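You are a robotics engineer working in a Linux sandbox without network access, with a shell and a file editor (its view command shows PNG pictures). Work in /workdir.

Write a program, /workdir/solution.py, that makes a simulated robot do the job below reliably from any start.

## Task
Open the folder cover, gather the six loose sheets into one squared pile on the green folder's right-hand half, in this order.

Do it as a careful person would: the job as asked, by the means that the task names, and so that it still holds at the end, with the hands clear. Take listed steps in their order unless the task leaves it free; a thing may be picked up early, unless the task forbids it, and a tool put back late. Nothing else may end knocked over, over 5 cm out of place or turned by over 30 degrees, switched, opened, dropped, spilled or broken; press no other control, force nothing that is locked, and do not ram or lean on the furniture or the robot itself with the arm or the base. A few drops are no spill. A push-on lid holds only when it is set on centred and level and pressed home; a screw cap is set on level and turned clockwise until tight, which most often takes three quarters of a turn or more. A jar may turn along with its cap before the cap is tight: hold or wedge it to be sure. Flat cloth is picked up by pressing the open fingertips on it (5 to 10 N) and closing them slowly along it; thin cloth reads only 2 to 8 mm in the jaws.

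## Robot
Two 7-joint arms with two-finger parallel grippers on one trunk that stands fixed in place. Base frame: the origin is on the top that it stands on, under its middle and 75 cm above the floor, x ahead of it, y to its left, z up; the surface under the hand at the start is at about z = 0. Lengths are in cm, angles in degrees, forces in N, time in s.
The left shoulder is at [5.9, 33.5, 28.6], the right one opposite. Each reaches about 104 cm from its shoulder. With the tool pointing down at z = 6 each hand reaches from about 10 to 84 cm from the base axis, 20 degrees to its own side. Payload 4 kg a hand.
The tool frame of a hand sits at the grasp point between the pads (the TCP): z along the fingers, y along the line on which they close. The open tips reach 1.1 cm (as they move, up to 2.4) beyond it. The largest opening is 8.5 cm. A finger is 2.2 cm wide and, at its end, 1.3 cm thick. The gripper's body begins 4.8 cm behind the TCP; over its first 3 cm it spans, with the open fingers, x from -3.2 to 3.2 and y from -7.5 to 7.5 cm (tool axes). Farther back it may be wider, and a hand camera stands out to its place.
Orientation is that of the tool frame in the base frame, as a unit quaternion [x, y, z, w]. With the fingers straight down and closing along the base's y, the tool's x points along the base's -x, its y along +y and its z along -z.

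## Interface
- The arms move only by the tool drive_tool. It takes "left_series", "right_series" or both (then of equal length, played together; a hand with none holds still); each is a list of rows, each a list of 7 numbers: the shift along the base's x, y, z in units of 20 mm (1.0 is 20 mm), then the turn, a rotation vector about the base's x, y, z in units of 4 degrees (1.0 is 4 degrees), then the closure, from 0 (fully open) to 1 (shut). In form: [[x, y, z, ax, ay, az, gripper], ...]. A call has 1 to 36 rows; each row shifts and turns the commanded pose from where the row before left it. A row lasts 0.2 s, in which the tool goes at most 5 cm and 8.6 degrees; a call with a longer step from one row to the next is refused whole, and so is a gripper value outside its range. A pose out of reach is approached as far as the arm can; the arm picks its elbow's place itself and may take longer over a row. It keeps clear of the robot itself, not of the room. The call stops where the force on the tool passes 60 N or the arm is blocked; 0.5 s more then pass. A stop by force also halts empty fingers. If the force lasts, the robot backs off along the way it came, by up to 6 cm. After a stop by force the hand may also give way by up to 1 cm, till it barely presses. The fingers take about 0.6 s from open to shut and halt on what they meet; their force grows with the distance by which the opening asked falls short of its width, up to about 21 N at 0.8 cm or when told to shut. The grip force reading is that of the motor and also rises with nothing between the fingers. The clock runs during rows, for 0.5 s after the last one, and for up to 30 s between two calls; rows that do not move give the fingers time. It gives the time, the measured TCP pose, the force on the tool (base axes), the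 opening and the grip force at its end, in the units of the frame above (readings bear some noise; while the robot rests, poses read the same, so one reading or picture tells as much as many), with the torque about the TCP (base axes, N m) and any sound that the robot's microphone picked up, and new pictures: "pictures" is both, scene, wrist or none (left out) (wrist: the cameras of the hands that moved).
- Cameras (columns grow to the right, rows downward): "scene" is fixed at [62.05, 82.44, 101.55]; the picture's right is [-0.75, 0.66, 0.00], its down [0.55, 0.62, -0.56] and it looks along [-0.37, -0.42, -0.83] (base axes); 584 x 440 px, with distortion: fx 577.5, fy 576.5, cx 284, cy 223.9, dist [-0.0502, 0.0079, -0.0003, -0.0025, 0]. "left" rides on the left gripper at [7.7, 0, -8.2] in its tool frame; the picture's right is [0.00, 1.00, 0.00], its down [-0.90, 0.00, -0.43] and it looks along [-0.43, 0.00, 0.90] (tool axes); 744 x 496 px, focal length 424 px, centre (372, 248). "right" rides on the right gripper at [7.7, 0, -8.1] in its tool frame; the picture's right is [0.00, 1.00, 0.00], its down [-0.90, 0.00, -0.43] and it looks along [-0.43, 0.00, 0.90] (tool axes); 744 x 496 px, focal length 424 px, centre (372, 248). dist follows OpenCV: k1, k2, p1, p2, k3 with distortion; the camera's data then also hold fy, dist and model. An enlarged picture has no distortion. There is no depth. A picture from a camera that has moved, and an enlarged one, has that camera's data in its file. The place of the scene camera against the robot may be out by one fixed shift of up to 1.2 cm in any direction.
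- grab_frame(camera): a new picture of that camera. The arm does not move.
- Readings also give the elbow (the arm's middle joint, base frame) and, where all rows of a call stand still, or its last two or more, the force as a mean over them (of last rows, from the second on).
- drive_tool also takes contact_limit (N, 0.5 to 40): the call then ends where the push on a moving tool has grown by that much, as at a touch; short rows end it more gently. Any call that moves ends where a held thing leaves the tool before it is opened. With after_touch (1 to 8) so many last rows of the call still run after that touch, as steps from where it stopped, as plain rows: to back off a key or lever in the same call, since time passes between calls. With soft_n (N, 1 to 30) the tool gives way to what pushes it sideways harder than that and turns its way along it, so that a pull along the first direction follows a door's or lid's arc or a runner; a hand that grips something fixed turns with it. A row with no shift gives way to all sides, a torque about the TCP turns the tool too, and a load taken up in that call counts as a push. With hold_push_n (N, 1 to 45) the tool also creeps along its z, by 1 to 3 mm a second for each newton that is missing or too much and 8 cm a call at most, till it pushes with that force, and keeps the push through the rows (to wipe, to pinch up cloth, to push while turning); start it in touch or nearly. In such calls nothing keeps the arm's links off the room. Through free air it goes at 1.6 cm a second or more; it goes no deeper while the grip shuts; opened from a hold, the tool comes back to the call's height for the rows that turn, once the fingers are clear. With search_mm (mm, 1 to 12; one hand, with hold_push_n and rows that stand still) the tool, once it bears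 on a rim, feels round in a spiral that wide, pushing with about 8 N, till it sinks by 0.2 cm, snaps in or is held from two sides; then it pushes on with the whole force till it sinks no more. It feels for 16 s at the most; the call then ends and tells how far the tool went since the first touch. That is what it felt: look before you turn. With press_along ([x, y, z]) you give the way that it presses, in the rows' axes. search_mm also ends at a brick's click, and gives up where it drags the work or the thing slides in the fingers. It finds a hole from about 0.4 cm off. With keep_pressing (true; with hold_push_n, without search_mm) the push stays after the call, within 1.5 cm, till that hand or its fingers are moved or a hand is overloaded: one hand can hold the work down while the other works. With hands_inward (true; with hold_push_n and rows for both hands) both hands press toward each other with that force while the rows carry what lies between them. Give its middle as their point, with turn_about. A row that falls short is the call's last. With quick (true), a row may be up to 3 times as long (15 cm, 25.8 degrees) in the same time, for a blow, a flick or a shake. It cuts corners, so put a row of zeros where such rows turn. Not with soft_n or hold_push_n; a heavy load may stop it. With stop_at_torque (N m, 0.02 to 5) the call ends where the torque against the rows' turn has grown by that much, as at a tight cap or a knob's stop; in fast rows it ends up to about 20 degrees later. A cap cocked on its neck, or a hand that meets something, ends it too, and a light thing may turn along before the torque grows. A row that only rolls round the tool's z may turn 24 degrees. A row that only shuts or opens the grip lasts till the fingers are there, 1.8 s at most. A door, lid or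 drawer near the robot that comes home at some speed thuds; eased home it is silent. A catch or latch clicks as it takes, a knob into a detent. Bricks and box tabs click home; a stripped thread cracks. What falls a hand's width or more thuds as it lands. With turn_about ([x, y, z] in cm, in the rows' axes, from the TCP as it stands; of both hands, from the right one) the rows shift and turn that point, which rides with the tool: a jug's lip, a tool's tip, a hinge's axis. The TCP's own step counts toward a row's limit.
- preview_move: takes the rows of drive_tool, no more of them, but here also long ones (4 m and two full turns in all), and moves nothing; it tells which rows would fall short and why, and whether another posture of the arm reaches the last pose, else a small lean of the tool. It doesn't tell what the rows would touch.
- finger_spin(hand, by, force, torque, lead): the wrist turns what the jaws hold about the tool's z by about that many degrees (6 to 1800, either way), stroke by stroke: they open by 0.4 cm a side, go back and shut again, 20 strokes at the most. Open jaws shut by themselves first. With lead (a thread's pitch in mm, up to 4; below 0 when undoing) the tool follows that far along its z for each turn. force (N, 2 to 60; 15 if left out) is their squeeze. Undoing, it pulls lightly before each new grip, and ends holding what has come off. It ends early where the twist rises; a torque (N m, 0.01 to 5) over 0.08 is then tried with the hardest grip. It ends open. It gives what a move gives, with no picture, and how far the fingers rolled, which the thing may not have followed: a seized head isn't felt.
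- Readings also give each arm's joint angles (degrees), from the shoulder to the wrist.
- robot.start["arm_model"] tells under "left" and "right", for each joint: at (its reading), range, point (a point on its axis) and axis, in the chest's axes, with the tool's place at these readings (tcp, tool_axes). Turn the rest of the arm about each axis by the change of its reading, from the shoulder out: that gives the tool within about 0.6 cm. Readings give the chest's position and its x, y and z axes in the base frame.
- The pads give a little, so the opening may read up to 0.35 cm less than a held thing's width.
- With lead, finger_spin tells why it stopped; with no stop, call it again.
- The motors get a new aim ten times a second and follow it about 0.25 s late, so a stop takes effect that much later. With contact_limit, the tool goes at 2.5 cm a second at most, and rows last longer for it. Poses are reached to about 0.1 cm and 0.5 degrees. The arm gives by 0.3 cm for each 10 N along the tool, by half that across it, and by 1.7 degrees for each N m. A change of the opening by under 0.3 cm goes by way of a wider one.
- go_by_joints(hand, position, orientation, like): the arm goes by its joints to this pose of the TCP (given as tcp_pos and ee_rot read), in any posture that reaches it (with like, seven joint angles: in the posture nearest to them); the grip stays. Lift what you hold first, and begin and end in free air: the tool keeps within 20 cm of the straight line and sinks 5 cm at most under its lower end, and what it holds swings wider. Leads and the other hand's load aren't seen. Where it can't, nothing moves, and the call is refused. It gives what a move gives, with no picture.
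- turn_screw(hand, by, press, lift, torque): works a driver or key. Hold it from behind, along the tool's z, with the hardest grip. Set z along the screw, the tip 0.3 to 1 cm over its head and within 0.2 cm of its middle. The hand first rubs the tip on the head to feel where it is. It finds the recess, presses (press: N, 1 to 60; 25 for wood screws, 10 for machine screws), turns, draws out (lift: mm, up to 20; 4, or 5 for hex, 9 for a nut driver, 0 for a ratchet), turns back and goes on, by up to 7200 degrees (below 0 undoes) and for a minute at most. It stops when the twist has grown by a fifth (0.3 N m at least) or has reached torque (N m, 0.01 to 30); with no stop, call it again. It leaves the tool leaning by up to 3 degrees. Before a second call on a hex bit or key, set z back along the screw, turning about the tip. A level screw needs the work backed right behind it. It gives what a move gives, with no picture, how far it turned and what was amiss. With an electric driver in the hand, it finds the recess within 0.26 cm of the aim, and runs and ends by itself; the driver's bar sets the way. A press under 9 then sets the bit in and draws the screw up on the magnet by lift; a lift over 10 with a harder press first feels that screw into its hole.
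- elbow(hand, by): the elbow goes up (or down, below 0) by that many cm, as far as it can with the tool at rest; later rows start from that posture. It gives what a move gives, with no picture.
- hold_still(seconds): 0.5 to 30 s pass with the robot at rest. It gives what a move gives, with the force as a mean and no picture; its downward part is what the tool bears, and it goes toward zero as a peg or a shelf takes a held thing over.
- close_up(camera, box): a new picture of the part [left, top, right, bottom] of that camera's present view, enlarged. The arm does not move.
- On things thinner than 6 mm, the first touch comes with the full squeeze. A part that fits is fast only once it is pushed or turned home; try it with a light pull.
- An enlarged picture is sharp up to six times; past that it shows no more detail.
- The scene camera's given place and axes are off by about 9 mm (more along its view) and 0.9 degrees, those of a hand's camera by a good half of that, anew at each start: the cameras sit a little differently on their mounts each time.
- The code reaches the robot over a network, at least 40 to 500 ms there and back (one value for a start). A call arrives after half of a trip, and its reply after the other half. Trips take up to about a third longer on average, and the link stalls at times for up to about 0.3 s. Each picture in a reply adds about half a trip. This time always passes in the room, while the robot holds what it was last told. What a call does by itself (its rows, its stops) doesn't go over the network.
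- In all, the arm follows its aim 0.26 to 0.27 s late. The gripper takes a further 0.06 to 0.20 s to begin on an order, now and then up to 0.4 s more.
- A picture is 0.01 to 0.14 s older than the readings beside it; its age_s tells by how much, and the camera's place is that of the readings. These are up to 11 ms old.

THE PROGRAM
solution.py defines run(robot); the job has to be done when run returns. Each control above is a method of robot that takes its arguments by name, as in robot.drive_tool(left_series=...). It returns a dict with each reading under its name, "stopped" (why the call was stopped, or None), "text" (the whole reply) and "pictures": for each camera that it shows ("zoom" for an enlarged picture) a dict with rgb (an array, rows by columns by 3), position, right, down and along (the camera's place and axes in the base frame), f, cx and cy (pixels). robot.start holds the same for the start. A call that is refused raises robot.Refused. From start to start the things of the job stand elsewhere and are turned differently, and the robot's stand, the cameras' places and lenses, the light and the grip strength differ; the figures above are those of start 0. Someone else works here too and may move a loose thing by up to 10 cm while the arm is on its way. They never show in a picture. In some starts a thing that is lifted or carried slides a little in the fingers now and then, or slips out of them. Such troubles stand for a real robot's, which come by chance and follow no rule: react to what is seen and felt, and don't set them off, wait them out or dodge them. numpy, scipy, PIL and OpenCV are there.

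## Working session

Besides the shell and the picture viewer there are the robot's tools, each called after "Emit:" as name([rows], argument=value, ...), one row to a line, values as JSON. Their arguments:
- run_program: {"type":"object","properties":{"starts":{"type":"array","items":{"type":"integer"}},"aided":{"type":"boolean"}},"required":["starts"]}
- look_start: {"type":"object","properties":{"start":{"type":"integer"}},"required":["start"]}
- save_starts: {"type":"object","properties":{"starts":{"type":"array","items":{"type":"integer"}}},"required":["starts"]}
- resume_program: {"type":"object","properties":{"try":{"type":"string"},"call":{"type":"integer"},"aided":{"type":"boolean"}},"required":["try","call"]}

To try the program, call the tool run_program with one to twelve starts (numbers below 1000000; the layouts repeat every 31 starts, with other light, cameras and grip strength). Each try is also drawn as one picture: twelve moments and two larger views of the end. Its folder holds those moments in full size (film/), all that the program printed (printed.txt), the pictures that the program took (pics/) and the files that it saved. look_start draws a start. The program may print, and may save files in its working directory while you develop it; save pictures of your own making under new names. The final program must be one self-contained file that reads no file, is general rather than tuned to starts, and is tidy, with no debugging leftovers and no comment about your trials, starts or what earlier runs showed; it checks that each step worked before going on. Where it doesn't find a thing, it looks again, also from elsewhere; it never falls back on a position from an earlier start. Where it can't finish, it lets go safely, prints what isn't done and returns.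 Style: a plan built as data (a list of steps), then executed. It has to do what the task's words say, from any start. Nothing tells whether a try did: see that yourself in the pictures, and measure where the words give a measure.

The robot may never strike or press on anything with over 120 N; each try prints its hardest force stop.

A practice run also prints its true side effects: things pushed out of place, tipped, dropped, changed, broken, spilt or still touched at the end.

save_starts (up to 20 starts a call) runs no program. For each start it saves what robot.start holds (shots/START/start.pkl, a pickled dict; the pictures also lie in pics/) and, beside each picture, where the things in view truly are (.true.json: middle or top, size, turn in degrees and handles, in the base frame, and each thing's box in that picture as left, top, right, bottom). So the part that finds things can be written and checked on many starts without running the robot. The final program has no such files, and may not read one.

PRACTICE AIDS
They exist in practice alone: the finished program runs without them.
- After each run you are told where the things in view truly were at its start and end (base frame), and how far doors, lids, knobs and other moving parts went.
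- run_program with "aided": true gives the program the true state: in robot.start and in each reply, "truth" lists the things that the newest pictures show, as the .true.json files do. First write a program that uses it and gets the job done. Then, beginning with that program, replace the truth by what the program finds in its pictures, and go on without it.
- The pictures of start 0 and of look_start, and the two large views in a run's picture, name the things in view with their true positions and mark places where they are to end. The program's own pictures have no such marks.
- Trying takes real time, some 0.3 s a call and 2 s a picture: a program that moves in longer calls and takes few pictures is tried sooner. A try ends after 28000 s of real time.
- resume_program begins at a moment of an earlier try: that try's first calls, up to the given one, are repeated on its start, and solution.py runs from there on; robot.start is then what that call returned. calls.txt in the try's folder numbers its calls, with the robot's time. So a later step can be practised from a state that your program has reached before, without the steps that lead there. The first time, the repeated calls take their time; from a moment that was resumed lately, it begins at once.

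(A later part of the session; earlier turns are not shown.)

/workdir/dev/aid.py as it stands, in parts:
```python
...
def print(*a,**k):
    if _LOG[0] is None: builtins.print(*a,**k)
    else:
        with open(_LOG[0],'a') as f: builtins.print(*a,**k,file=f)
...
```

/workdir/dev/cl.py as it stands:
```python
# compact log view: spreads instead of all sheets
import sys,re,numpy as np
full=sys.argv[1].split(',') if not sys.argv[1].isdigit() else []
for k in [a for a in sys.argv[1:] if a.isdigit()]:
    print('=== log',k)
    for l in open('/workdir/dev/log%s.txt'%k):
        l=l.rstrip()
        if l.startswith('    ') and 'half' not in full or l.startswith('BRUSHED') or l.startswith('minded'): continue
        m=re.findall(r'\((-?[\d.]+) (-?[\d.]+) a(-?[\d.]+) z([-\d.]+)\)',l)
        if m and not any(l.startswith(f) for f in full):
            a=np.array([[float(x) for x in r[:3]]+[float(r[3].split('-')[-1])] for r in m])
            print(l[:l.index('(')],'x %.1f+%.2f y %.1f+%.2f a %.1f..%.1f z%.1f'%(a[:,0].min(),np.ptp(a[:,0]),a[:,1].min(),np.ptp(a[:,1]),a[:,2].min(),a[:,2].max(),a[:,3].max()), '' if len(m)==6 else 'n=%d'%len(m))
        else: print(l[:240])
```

```bash
cd /workdir; python dev/cl.py dragged 1 2 7 | grep -v "^start\|^in \|^up " | cut -c1-210; grep -A1 "closed 0/-0.6\|stroke 90/[01] " dev/log0.txt dev/log5.txt | grep half
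```

```text
=== log 1
{'under': False, 'drag': 4}
drawn in t15  x 33.5+11.08 y -13.8+25.35 a -7.2..10.1 z0.2 
pressed t42  x 30.9+12.20 y -1.9+10.03 a -5.9..15.5 z0.3 
closed 90/2.5 t62  x 31.7+12.04 y 2.3+4.13 a -7.1..18.0 z0.3 
steered by 122 t96 cover -0.3 base [33.6, 38.2] -100.0 0 FL [0.4 0.  0.3] FR [-0.2 -0.5  0.2]
70 t143 cover -0.3 base [34.0, 39.1] -102.0 0 FL [-1.  -0.5  0.1] FR [ 0.   0.  -1.1]
open t159 cover -0.3 base [34.0, 39.1] -102.0 0 FL [ 0.5 -0.8  1.1] FR [-0.3 -0.4 -0.1]
closed 0/1.8 t178  x 34.2+3.07 y 2.2+5.30 a -9.5..15.9 z1.5 
closed 90/2.5 t204  x 33.3+2.82 y 3.3+3.00 a -9.3..16.1 z0.4 
stroke 90/12 t210  x 33.7+3.17 y 3.9+2.25 a -7.9..7.9 z0.4 
stroke 90/5 t216  x 34.5+3.60 y 4.5+1.00 a -6.2..5.2 z0.7 
stroke 90/1 t221  x 34.6+3.77 y 4.9+0.40 a -2.1..2.0 z0.6 
closed 0/-0.6 t246  x 36.0+0.25 y 4.6+0.65 a -2.9..2.0 z1.6 
closed 90/1.0 t272  x 35.9+0.20 y 4.6+0.60 a -2.5..1.9 z0.3 
stroke 90/0 t277  x 36.0+0.20 y 5.0+0.02 a -0.6..0.2 z0.6 
free t280  x 36.0+0.20 y 5.0+0.05 a -0.6..0.2 z0.3 
arched t302 F [34.0, 39.1] -102.0  x 9.2+0.03 y -32.8+0.05 a 11.6..12.2 z2.1 
near t305 F [34.0, 39.1] -102.0  x 7.4+0.02 y -26.7+0.13 a 11.6..11.7 z2.9 
entered t308 F [34.0, 39.1] -102.0  x 6.3+0.02 y -21.8+0.16 a 11.4..11.8 z3.1 
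flat t312 F [34.0, 39.1] -102.0  x 6.2+0.08 y -21.7+0.15 a 11.6..11.9 z1.5 
dragged t344 F [33.6, 42.1] -101.0 (1.45 -6.57 a9.6 z0.4-1.1) (1.11 -5.18 a0.1 z0.3-1.0) (1.21 -4.38 a-5.5 z0.5-1.0) (1.22 -4.30 a-5.4 z0.5-1.1) (0.99 -3.65 a-1.9 z0.5-1.1) (0.84 -3.27 a0.0 z0.6-1.1)
SHORT  ['right hand out of reach, approached as far as the arm can: row 8 (row 8: joint 4 at its end (1 is at the shoulder); short by 0.4 cm and 0.0 degrees)'] {'right': array([  31.2,   36.3,    1.6, -101.6,  
SHORT  ['right hand out of reach, approached as far as the arm can: row 1 (row 1: joint 4 at its end (1 is at the shoulder); short by 2.5 cm and 0.0 degrees)'] {'left': array([  39.7,   57.6,    4.5, -281. ,   
dragged t362 F [33.6, 42.1] -101.0 (0.83 -4.68 a11.2 z0.5-1.0) (0.56 -3.02 a0.4 z0.5-1.0) (0.71 -2.21 a-5.2 z0.5-1.0) (0.69 -2.13 a-5.1 z0.6-1.0) (0.49 -1.46 a-2.0 z0.6-1.0) (0.29 -1.09 a-0.2 z0.7-1.0)
end t369 F [33.6, 42.1] -101.0  x 0.3+0.54 y -4.7+3.59 a -5.2..11.2 z1.0 
=== log 2
{'under': False, 'drag': 10}
drawn in t15  x 33.6+11.20 y -13.9+25.40 a -7.7..9.5 z0.2 
pressed t31  x 32.0+11.95 y -1.9+10.35 a -7.6..10.3 z0.3 
closed 90/2.5 t51  x 31.2+12.65 y 2.4+5.43 a -4.6..12.2 z0.4 
steered by -151 t94 cover -0.3 base [33.1, 38.3] -95.0 0 FL [-0.2  0.7 -0.3] FR [ 0.7  0.1 -0.2]
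steered by -8 t109 cover -0.3 base [33.1, 38.2] -102.0 0 FL [-0.1  0.4 -0.4] FR [-0.1 -0.1 -0.5]
70 t154 cover 67.7 base [33.5, 39.6] -105.0 0 FL [ 0.4 -0.3  0.1] FR [ 0.6  0.3 -0.6]
open t170 cover 180.0 base [33.2, 38.0] -105.0 0 FL [ 0.3 -1.2  0.9] FR [ 0.2  0.6 -0.1]
closed 0/1.8 t189  x 34.1+3.60 y 3.5+5.87 a -7.9..8.9 z0.3 
closed 90/2.5 t215  x 33.0+3.65 y 2.8+4.80 a -5.9..7.9 z0.4 
stroke 90/12 t220  x 32.5+3.25 y 3.6+2.47 a -1.2..1.4 z0.4 
stroke 90/5 t225  x 30.2+3.47 y 4.5+0.95 a -0.2..2.7 z0.4 
stroke 90/1 t230  x 30.3+3.77 y 4.8+0.55 a 0.0..4.5 z1.0 
closed 0/-0.6 t256  x 35.8+0.29 y 5.5+0.20 a -0.5..3.1 z2.9 
closed 90/1.0 t282  x 36.0+0.40 y 5.0+0.20 a -0.8..2.5 z0.7 
stroke 90/0 t287  x 35.8+0.40 y 5.0+0.05 a 0.2..0.4 z0.8 
free t290  x 35.8+0.40 y 5.0+0.05 a 0.2..0.4 z0.6 
arched t311 F [32.6, 31.9] -105.0  x 10.6+0.06 y -25.1+0.05 a 14.8..15.2 z1.4 
near t314 F [32.6, 31.9] -105.0  x 8.4+0.06 y -26.5+0.04 a 14.9..15.2 z2.7 
entered t317 F [32.6, 31.9] -105.0  x 7.0+0.03 y -22.4+0.04 a 14.6..14.8 z2.6 
flat t322 F [32.6, 31.9] -105.0  x 6.9+0.02 y -22.2+0.05 a 14.6..14.8 z1.0 
dragged t354 F [32.7, 32.0] -105.0 (2.26 -8.35 a-24.3 z0.0-0.5) (2.32 -7.30 a-20.4 z0.0-0.6) (2.34 -6.90 a-20.5 z0.0-0.6) (2.37 -6.53 a-20.5 z0.1-0.6) (2.40 -6.24 a-20.1 z0.1-0.7) (0.01 -0.33 a-0.3 z0.1-0.8)
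dragged t372 F [32.7, 32.0] -105.0 (1.19 -2.22 a-7.2 z0.1-0.7) (0.90 -1.16 a-3.3 z0.1-0.6) (0.84 -0.81 a-3.3 z0.1-0.6) (0.74 -0.45 a-3.3 z0.2-0.6) (0.65 -0.19 a-3.0 z0.2-0.6) (-2.99 4.01 a10.0 z0.1-0.7)
end t378 F [32.7, 32.0] -105.0  x -3.0+4.18 y -2.2+6.23 a -7.2..10.0 z0.7 
=== log 7
{'drag': 16, 'under': False}
drawn in t31  x 32.5+10.41 y -13.8+29.05 a -7.0..13.0 z0.2 
pressed t47  x 31.9+10.55 y -2.4+10.14 a -7.3..11.8 z1.5 
closed 90/2.5 t66  x 29.9+10.67 y 2.2+5.00 a -0.4..13.2 z1.5 
steered by 170 t103 cover -0.3 base [34.4, 34.0] -150.0 0 FL [ 0.3 -0.1  0. ] FR [ 0.1  0.4 -0.5]
steered by 56 t125 cover -0.3 base [31.9, 36.2] -121.0 0 FL [-0.2 -1.   0.5] FR [-0.4 -0.1  0.2]
steered by 25 t140 cover -0.3 base [32.5, 37.4] -97.0 0 FL [0.1 0.6 0.5] FR [-0.4 -0.1  0.6]
70 t181 cover 68.0 base [33.0, 38.6] -99.0 0 FL [-0.5  0.4  0.3] FR [-0.8  0.  -0.1]
open t196 cover 180.0 base [32.5, 37.2] -100.0 0 FL [0.1 0.3 0.3] FR [ 0.1 -0.2 -1.2]
closed 0/1.8 t213  x 34.0+4.17 y 1.0+4.78 a 0.8..14.3 z2.1 
closed 90/2.5 t237  x 33.5+4.35 y 2.0+4.80 a -0.3..13.9 z1.1 
stroke 90/12 t242  x 33.0+4.97 y 3.6+2.62 a -0.6..10.8 z1.1 
stroke 90/5 t247  x 33.9+5.33 y 4.5+1.10 a 0.2..7.0 z1.3 
stroke 90/1 t252  x 33.8+5.93 y 4.8+0.37 a 0.0..3.8 z1.4 
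closed 0/-0.6 t276  x 36.0+0.67 y 5.5+0.35 a -1.0..4.5 z2.4 
closed 90/1.0 t300  x 35.2+0.72 y 5.2+0.35 a -1.0..4.4 z1.1 
stroke 90/0 t304  x 35.6+0.78 y 5.0+0.15 a -0.6..2.1 z1.2 
free t307  x 35.6+0.75 y 5.0+0.15 a -0.8..1.9 z1.0 
arched t327 F [32.5, 37.2] -100.0  x 9.1+0.13 y -31.2+0.27 a 9.4..11.9 z2.4 
near t330 F [32.5, 37.2] -100.0  x 7.0+0.13 y -26.5+0.26 a 9.0..11.4 z3.4 
entered t333 F [32.5, 37.2] -100.0  x 6.0+0.13 y -21.6+0.12 a 8.8..11.0 z3.4 
flat t336 F [32.5, 37.2] -100.0  x 5.8+0.20 y -21.4+0.21 a 9.2..11.2 z1.2 
dragged t367 F [32.6, 37.3] -100.0 (2.52 -9.10 a0.5 z0.1-0.7) (1.28 -3.81 a-0.8 z0.1-0.8) (1.19 -3.32 a-3.1 z0.1-0.9) (0.91 -2.73 a-3.1 z0.1-1.0) (0.87 -2.46 a-3.2 z0.2-1.0) (-0.09 -0.47 a0.3 z0.2-1.1)
dragged t382 F [32.6, 37.3] -100.0 (1.60 -5.48 a2.6 z0.0-0.9) (0.19 -0.22 a1.3 z0.1-0.8) (0.10 0.27 a-1.1 z0.1-0.9) (-0.22 0.82 a-0.7 z0.1-1.0) (-0.32 0.96 a-0.3 z0.2-1.0) (-1.40 2.88 a3.3 z0.3-1.1)
end t387 F [32.6, 37.3] -100.0  x -1.4+3.00 y -5.5+8.36 a -1.1..3.3 z1.1 
dev/log0.txt-      half meas 10.71 cmd 10.44 F [-0.1  5.3 11.6] [-1.  -6.9 11.3]
dev/log0.txt-      half meas 14.41 cmd 14.25 F [-7.   0.1 12.6] [-6.2  0.3  9.8]
dev/log0.txt-      half meas 10.54 cmd 10.35 F [-0.2  7.3 12.4] [-1.1 -6.9 11.8]
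dev/log5.txt-      half meas 11.42 cmd 11.42 F [ 0.5 -1.5  1.3] [-2.8 -1.6 25.3]
dev/log5.txt-      half meas 14.88 cmd 14.25 F [ 7.7  1.2 11.9] [-6.  -1.2 11.9]
dev/log5.txt-      half meas 10.53 cmd 10.35 F [ 0.1  5.5 13.2] [-1.3 -6.9 13.8]
```

```bash
cd /workdir; ls runs/025_start3/film; grep -n "minded\|^up\|^in\|tilted" dev/log6.txt dev/log1.txt | cut -c1-150; cat dev/mont.py; ls runs/025_start3/pics | tail -12; python dev/mont.py 2 760 1.0 runs/025_start3/film/1[01]*.png runs/025_start13/film/1[01]*.png
```

```text
00_0s.png
01_49s.png
02_86s.png
03_144s.png
04_176s.png
05_250s.png
06_281s.png
07_310s.png
08_320s.png
09_349s.png
10_368s.png
11_389s.png
dev/log6.txt:12:in t130 cover -0.3 base [33.2, 43.9] -101.0 0 FL [-0.7  0.6  5.1] FR [-1.2 -5.2  3.7]
dev/log6.txt:13:up t133 cover 1.5 base [33.2, 43.9] -101.0 0 FL [0.1 1.3 4.6] FR [-0.5 -3.7  0.3]
dev/log6.txt:14:    tilted t135 R [20.38 35.28  4.56] [ 83.  56.  11.  70. -16.  37. -76.] L [32.28 57.87  1.2 ] [-42.  38.   2. 124.  -3.  18. -34.]
dev/log6.txt:15:minded t135 cover -0.3 base [33.2, 43.9] -101.0 0 FL [-1.1  1.2  5.1] FR [ 0.1 -0.4  0. ]
dev/log6.txt:16:    tilted t137 R [20.25 35.24  5.51] [ 82.  52.   8.  80. -18.  24. -73.] L [32.28 57.87  1.19] [-42.  38.   2. 124.  -3.  18. -34.]
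dev/log6.txt:17:minded t137 cover -0.3 base [33.2, 43.9] -101.0 0 FL [-0.9  1.6  5.1] FR [-0.2  0.3  0.8]
dev/log6.txt:18:    tilted t139 R [20.3  35.78  7.56] [ 80.  49.   4.  85. -19.  16. -71.] L [32.28 57.87  1.19] [-42.  38.   2. 124.  -3.  18. -34.]
dev/log6.txt:19:minded t139 cover -0.3 base [33.2, 43.9] -101.0 0 FL [-0.3  1.   5.1] FR [ 0.2  0.1 -0.2]
dev/log6.txt:20:    tilted t141 R [20.54 36.51 10.6 ] [ 78.  46.   2.  88. -19.  11. -69.] L [32.28 57.87  1.19] [-42.  38.   2. 124.  -3.  18. -34.]
dev/log6.txt:21:minded t141 cover -0.3 base [33.2, 43.9] -101.0 0 FL [-0.5  1.8  4.3] FR [-0.8  0.1  0.1]
dev/log1.txt:11:in t123 cover -0.3 base [34.1, 39.1] -102.0 0 FL [-0.4  0.5  4.4] FR [ 0.  -3.5  2.1]
dev/log1.txt:12:up t126 cover 2.2 base [34.1, 39.2] -102.0 0 FL [-0.3  1.7  4.2] FR [-0.1 -2.8  0.2]
dev/log1.txt:13:    tilted t128 R [21.17 30.55  4.29] [ 82.  51.  10.  82. -17.  31. -73.] L [33.24 53.16  1.05] [-35.  37.   2. 128.  -3.  15. -40.]
dev/log1.txt:14:minded t128 cover -0.3 base [34.0, 39.1] -102.0 0 FL [0.  0.3 4.9] FR [-0.4 -0.1 -0.5]
dev/log1.txt:15:    tilted t131 R [21.07 30.73  5.45] [ 80.  48.   6.  90. -19.  18. -70.] L [33.24 53.15  1.05] [-35.  37.   2. 128.  -3.  15. -40.]
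dev/log1.txt:16:minded t131 cover -0.3 base [34.0, 39.1] -102.0 0 FL [-0.6  1.6  4.3] FR [-0.2  0.1  0.2]
dev/log1.txt:17:    tilted t133 R [21.19 31.06  7.41] [ 77.  45.   2.  95. -20.  10. -67.] L [33.24 53.15  1.05] [-35.  37.   2. 128.  -3.  15. -41.]
dev/log1.txt:18:minded t133 cover -0.3 base [34.0, 39.1] -102.0 0 FL [-0.3  1.8  4.8] FR [ 0.4 -0.4 -0.2]
dev/log1.txt:19:    tilted t135 R [21.4  31.93 10.43] [ 74.  43.  -2.  97. -20.   4. -66.] L [33.24 53.15  1.05] [-35.  37.   2. 128.  -3.  15. -41.]
dev/log1.txt:20:minded t135 cover -0.3 base [34.0, 39.1] -102.0 0 FL [0.1 0.7 5.6] FR [-0.9 -1.2  0.4]
import sys
from PIL import Image, ImageDraw
def mont(files,out,cols=2,w=744,gain=1.0):
    ims=[Image.open(f).convert('RGB') for f in files]
    h=int(w*ims[0].height/ims[0].width)
    rows=(len(ims)+cols-1)//cols
    M=Image.new('RGB',(w*cols,h*rows))
    for i,im in enumerate(ims):
        s=min(w/im.width,h/im.height)
        im=im.resize((int(im.width*s),int(im.height*s)),Image.LANCZOS).point(lambda v:min(255,int(v*gain)))
        ImageDraw.Draw(im).text((3,3),files[i].split('/')[-1],fill=(255,255,0))
        M.paste(im,((i%cols)*w,(i//cols)*h))
    M.save(out)
if __name__=='__main__':
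    mont(sys.argv[4:],'/workdir/dev/v.png',int(sys.argv[1]),int(sys.argv[2]),float(sys.argv[3]))
170_scene.json
170_scene.png
180_scene.json
180_scene.png
181_scene.json
181_scene.png
182_scene.json
182_scene.png
192_scene.json
192_scene.png
194_scene.json
194_scene.png
```

View /workdir/dev/v.png

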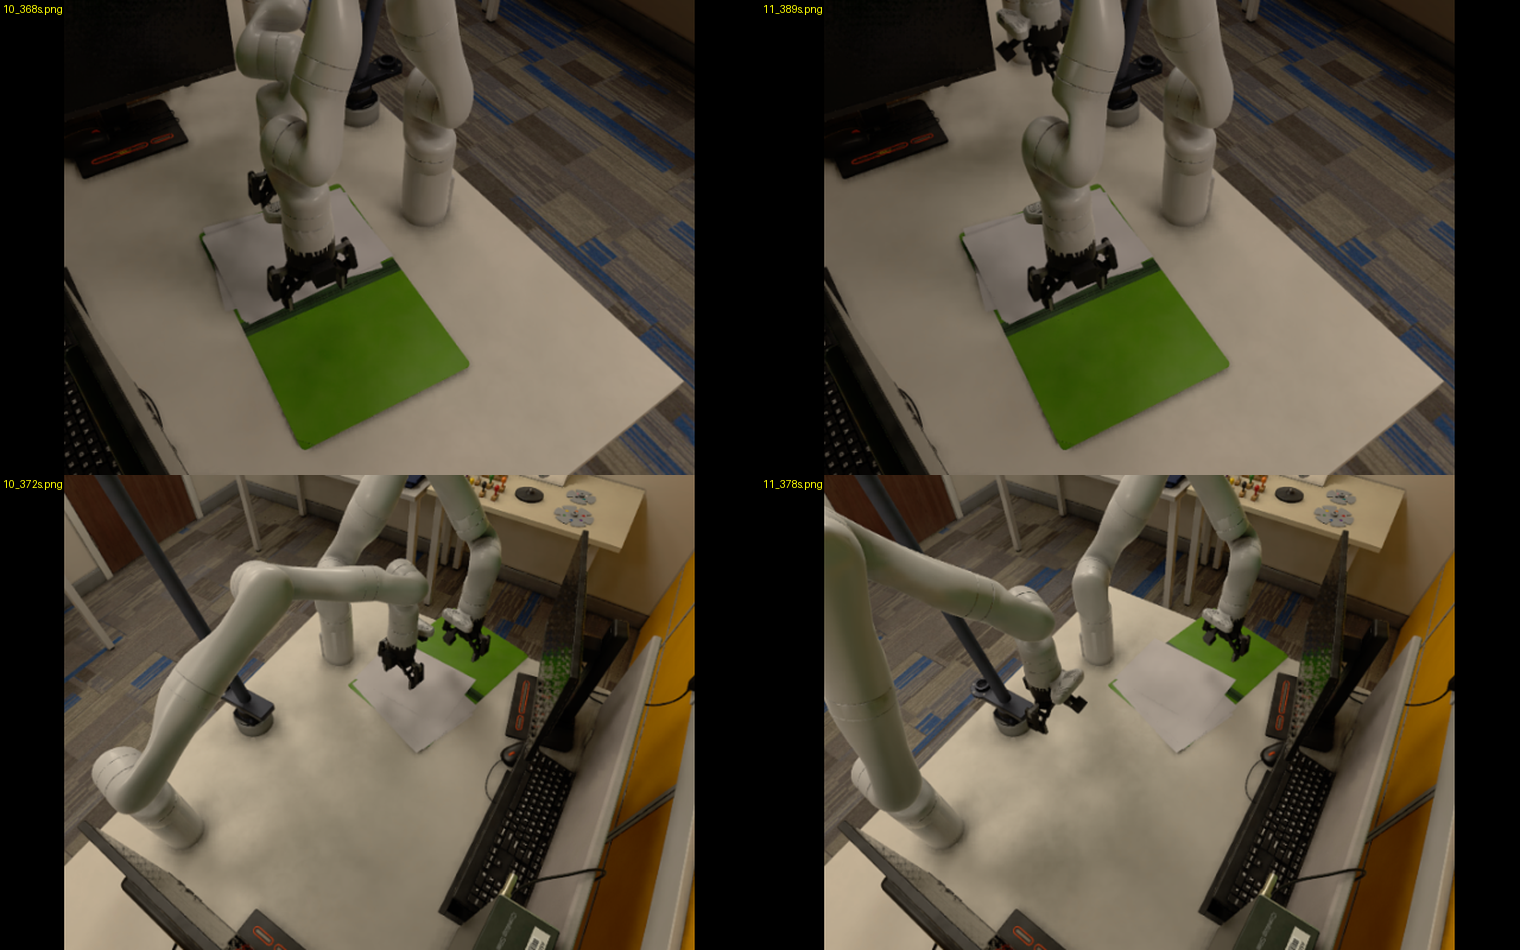

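```bash
cd /workdir; for i in 0 3 5 4 2 7 6 1; do echo "-- $i"; grep  "^minded\|^up\|^in " dev/log$i.txt | head -4 | sed 's/base.*FR/FR/' | tr '\n' '|'; echo; done; grep -n "" runs/025_start3/calls.txt | sed -n '128,150p' | tr '\n' ';'; python - <<'EOF'
import json
t=json.load(open('/workdir/shots/3/pics/000_scene.true.json')) if 0 else None
import glob
f=glob.glob('/workdir/shots/3/**/*scene*.true.json',recursive=True)[0]
for o in json.load(open(f)) if isinstance(json.load(open(f)),list) else json.load(open(f))['things']:
    if 'folder' in o['name']: print(o)
EOF
```

```text
-- 0
in t127 cover -0.3 FR [-1.6 -4.3  2.1]|up t130 cover 1.6 FR [-1.  -3.7  0.2]|minded t132 cover 3.2 FR [-1.8 -3.6 -0.5]|minded t133 cover 5.2 FR [-1.1 -4.6  0.5]|
-- 3
in t120 cover -0.3 FR [-1.2 -5.5  2.2]|up t123 cover 1.5 FR [-1.  -5.2 -0.6]|minded t125 cover 3.1 FR [ 0.  -1.9  0. ]|minded t127 cover 5.0 FR [-2.4 -4.7  0.7]|
-- 5
in t142 cover -0.3 FR [-2.5 -5.1  3. ]|up t144 cover 1.6 FR [-1.8 -4.4  0.2]|minded t146 cover 3.0 FR [-1.1 -3.5 -0.2]|minded t148 cover 5.0 FR [-1.  -5.3  0.1]|
-- 4
in t120 cover -0.3 FR [-0.9 -3.9  1.8]|up t122 cover 1.6 FR [-0.5 -3.6  0.1]|minded t124 cover 3.6 FR [-0.4 -0.8  0.6]|minded t126 cover 5.6 FR [-0.4 -2.6  0.6]|
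-- 2
in t135 cover -0.3 FR [-2.  -4.   2.1]|up t138 cover 1.7 FR [ 0.2 -2.8 -0.6]|minded t140 cover 3.5 FR [-0.2  0.2 -0.1]|minded t142 cover 6.0 FR [-0.8 -2.2  0.9]|
-- 7
in t164 cover -0.3 FR [-0.5 -3.4  2.1]|up t166 cover 1.8 FR [-0.5 -5.5  0.3]|minded t168 cover 3.4 FR [-0.6 -2.4  0.5]|minded t170 cover 5.4 FR [-1.2 -5.6  0. ]|
-- 6
in t130 cover -0.3 FR [-1.2 -5.2  3.7]|up t133 cover 1.5 FR [-0.5 -3.7  0.3]|minded t135 cover -0.3 FR [ 0.1 -0.4  0. ]|minded t137 cover -0.3 FR [-0.2  0.3  0.8]|
-- 1
in t123 cover -0.3 FR [ 0.  -3.5  2.1]|up t126 cover 2.2 FR [-0.1 -2.8  0.2]|minded t128 cover -0.3 FR [-0.4 -0.1 -0.5]|minded t131 cover -0.3 FR [-0.2  0.1  0.2]|
128:128 313.0 s grab_frame;129:129 315.8 s drive_tool;130:130 316.1 s grab_frame;131:131 317.8 s drive_tool;132:132 319.1 s drive_tool;133:133 319.4 s grab_frame;134:134 319.8 s grab_frame;135:135 320.1 s grab_frame;136:136 323.3 s go_by_joints;137:137 330.6 s go_by_joints;138:138 332.5 s drive_tool;139:139 334.3 s drive_tool;140:140 335.4 s drive_tool;141:141 336.5 s go_by_joints;142:142 338.4 s drive_tool;143:143 340.2 s drive_tool;144:144 346.5 s drive_tool;145:145 346.8 s grab_frame;146:146 348.3 s drive_tool;147:147 348.5 s grab_frame;148:148 348.9 s grab_frame;149:149 349.2 s grab_frame;150:150 350.8 s go_by_joints;{'name': 'folder cover', 'centre': [29.8, 63.0, 0.4], 'handles': [[18.5, 68.2, 0.4]], 'moves': 'turns', 'axis': [0.42, 0.91, 0.0], 'pivot': [40.5, 58.2, 0.3], 'now': -0.3, 'shut_open': [0.0, 180.0], 'box': [252, 272, 425, 450]}
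{'name': 'green folder', 'centre': [29.3, 63.3, 0.3], 'size': [24.5, 30.8, 0.5], 'yaw': 155.0, 'tilt': 0, 'foot_top_z': [0.0, 0.5], 'box': [252, 293, 424, 451]}
```

```bash
cd /workdir; grep "^flat\|^under\|^released" dev/log5.txt; python dev/mont.py 2 760 1.2 runs/025_start3/pics/{133,145,147}_scene.png runs/025_start3/film/09*.png 2>&1 | tail -1; ls runs/025_start3/pics | tail -30 | tr '\n' ' '
```

```text
flat t319 F [33.0, 43.2] -103.0 (6.53 -21.84 a12.8 z0.0-0.7) (6.54 -21.87 a13.1 z0.1-0.8) (6.52 -21.82 a12.9 z0.1-0.8) (6.52 -21.82 a12.9 z0.1-0.9) (6.52 -21.79 a13.0 z0.2-0.9) (6.52 -21.79 a13.0 z0.2-1.0)
under t346 F [32.4, 26.9] -98.0 (5.08 -7.59 a-5.1 z0.0-3.3) (3.79 -6.46 a4.4 z0.0-5.2) (3.78 -6.44 a4.3 z0.0-5.3) (3.76 -6.46 a4.4 z0.1-5.3) (3.75 -6.41 a4.4 z0.1-5.4) (3.73 -6.42 a4.6 z0.1-5.4)
released t348 F [32.6, 27.6] -96.0 (3.98 -8.18 a-11.6 z0.0-1.7) (3.21 -7.61 a-3.5 z0.0-1.8) (3.23 -7.50 a-3.3 z0.0-1.9) (3.26 -7.30 a-2.5 z0.1-1.9) (3.23 -7.08 a-1.6 z0.1-2.0) (3.10 -6.74 a0.3 z0.1-2.0)
FileNotFoundError: [Errno 2] No such file or directory: 'runs/025_start3/pics/133_scene.png'
146_scene.json 146_scene.png 148_scene.json 148_scene.png 150_scene.json 150_scene.png 153_scene.json 153_scene.png 154_scene.json 154_scene.png 155_scene.json 155_scene.png 166_scene.json 166_scene.png 168_scene.json 168_scene.png 169_scene.json 169_scene.png 170_scene.json 170_scene.png 180_scene.json 180_scene.png 181_scene.json 181_scene.png 182_scene.json 182_scene.png 192_scene.json 192_scene.png 194_scene.json 194_scene.png 
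```

```bash
cd /workdir; python dev/mont.py 2 700 1.3 runs/025_start3/pics/{150,153,166,168}_scene.png
```

```text
(no output)
```

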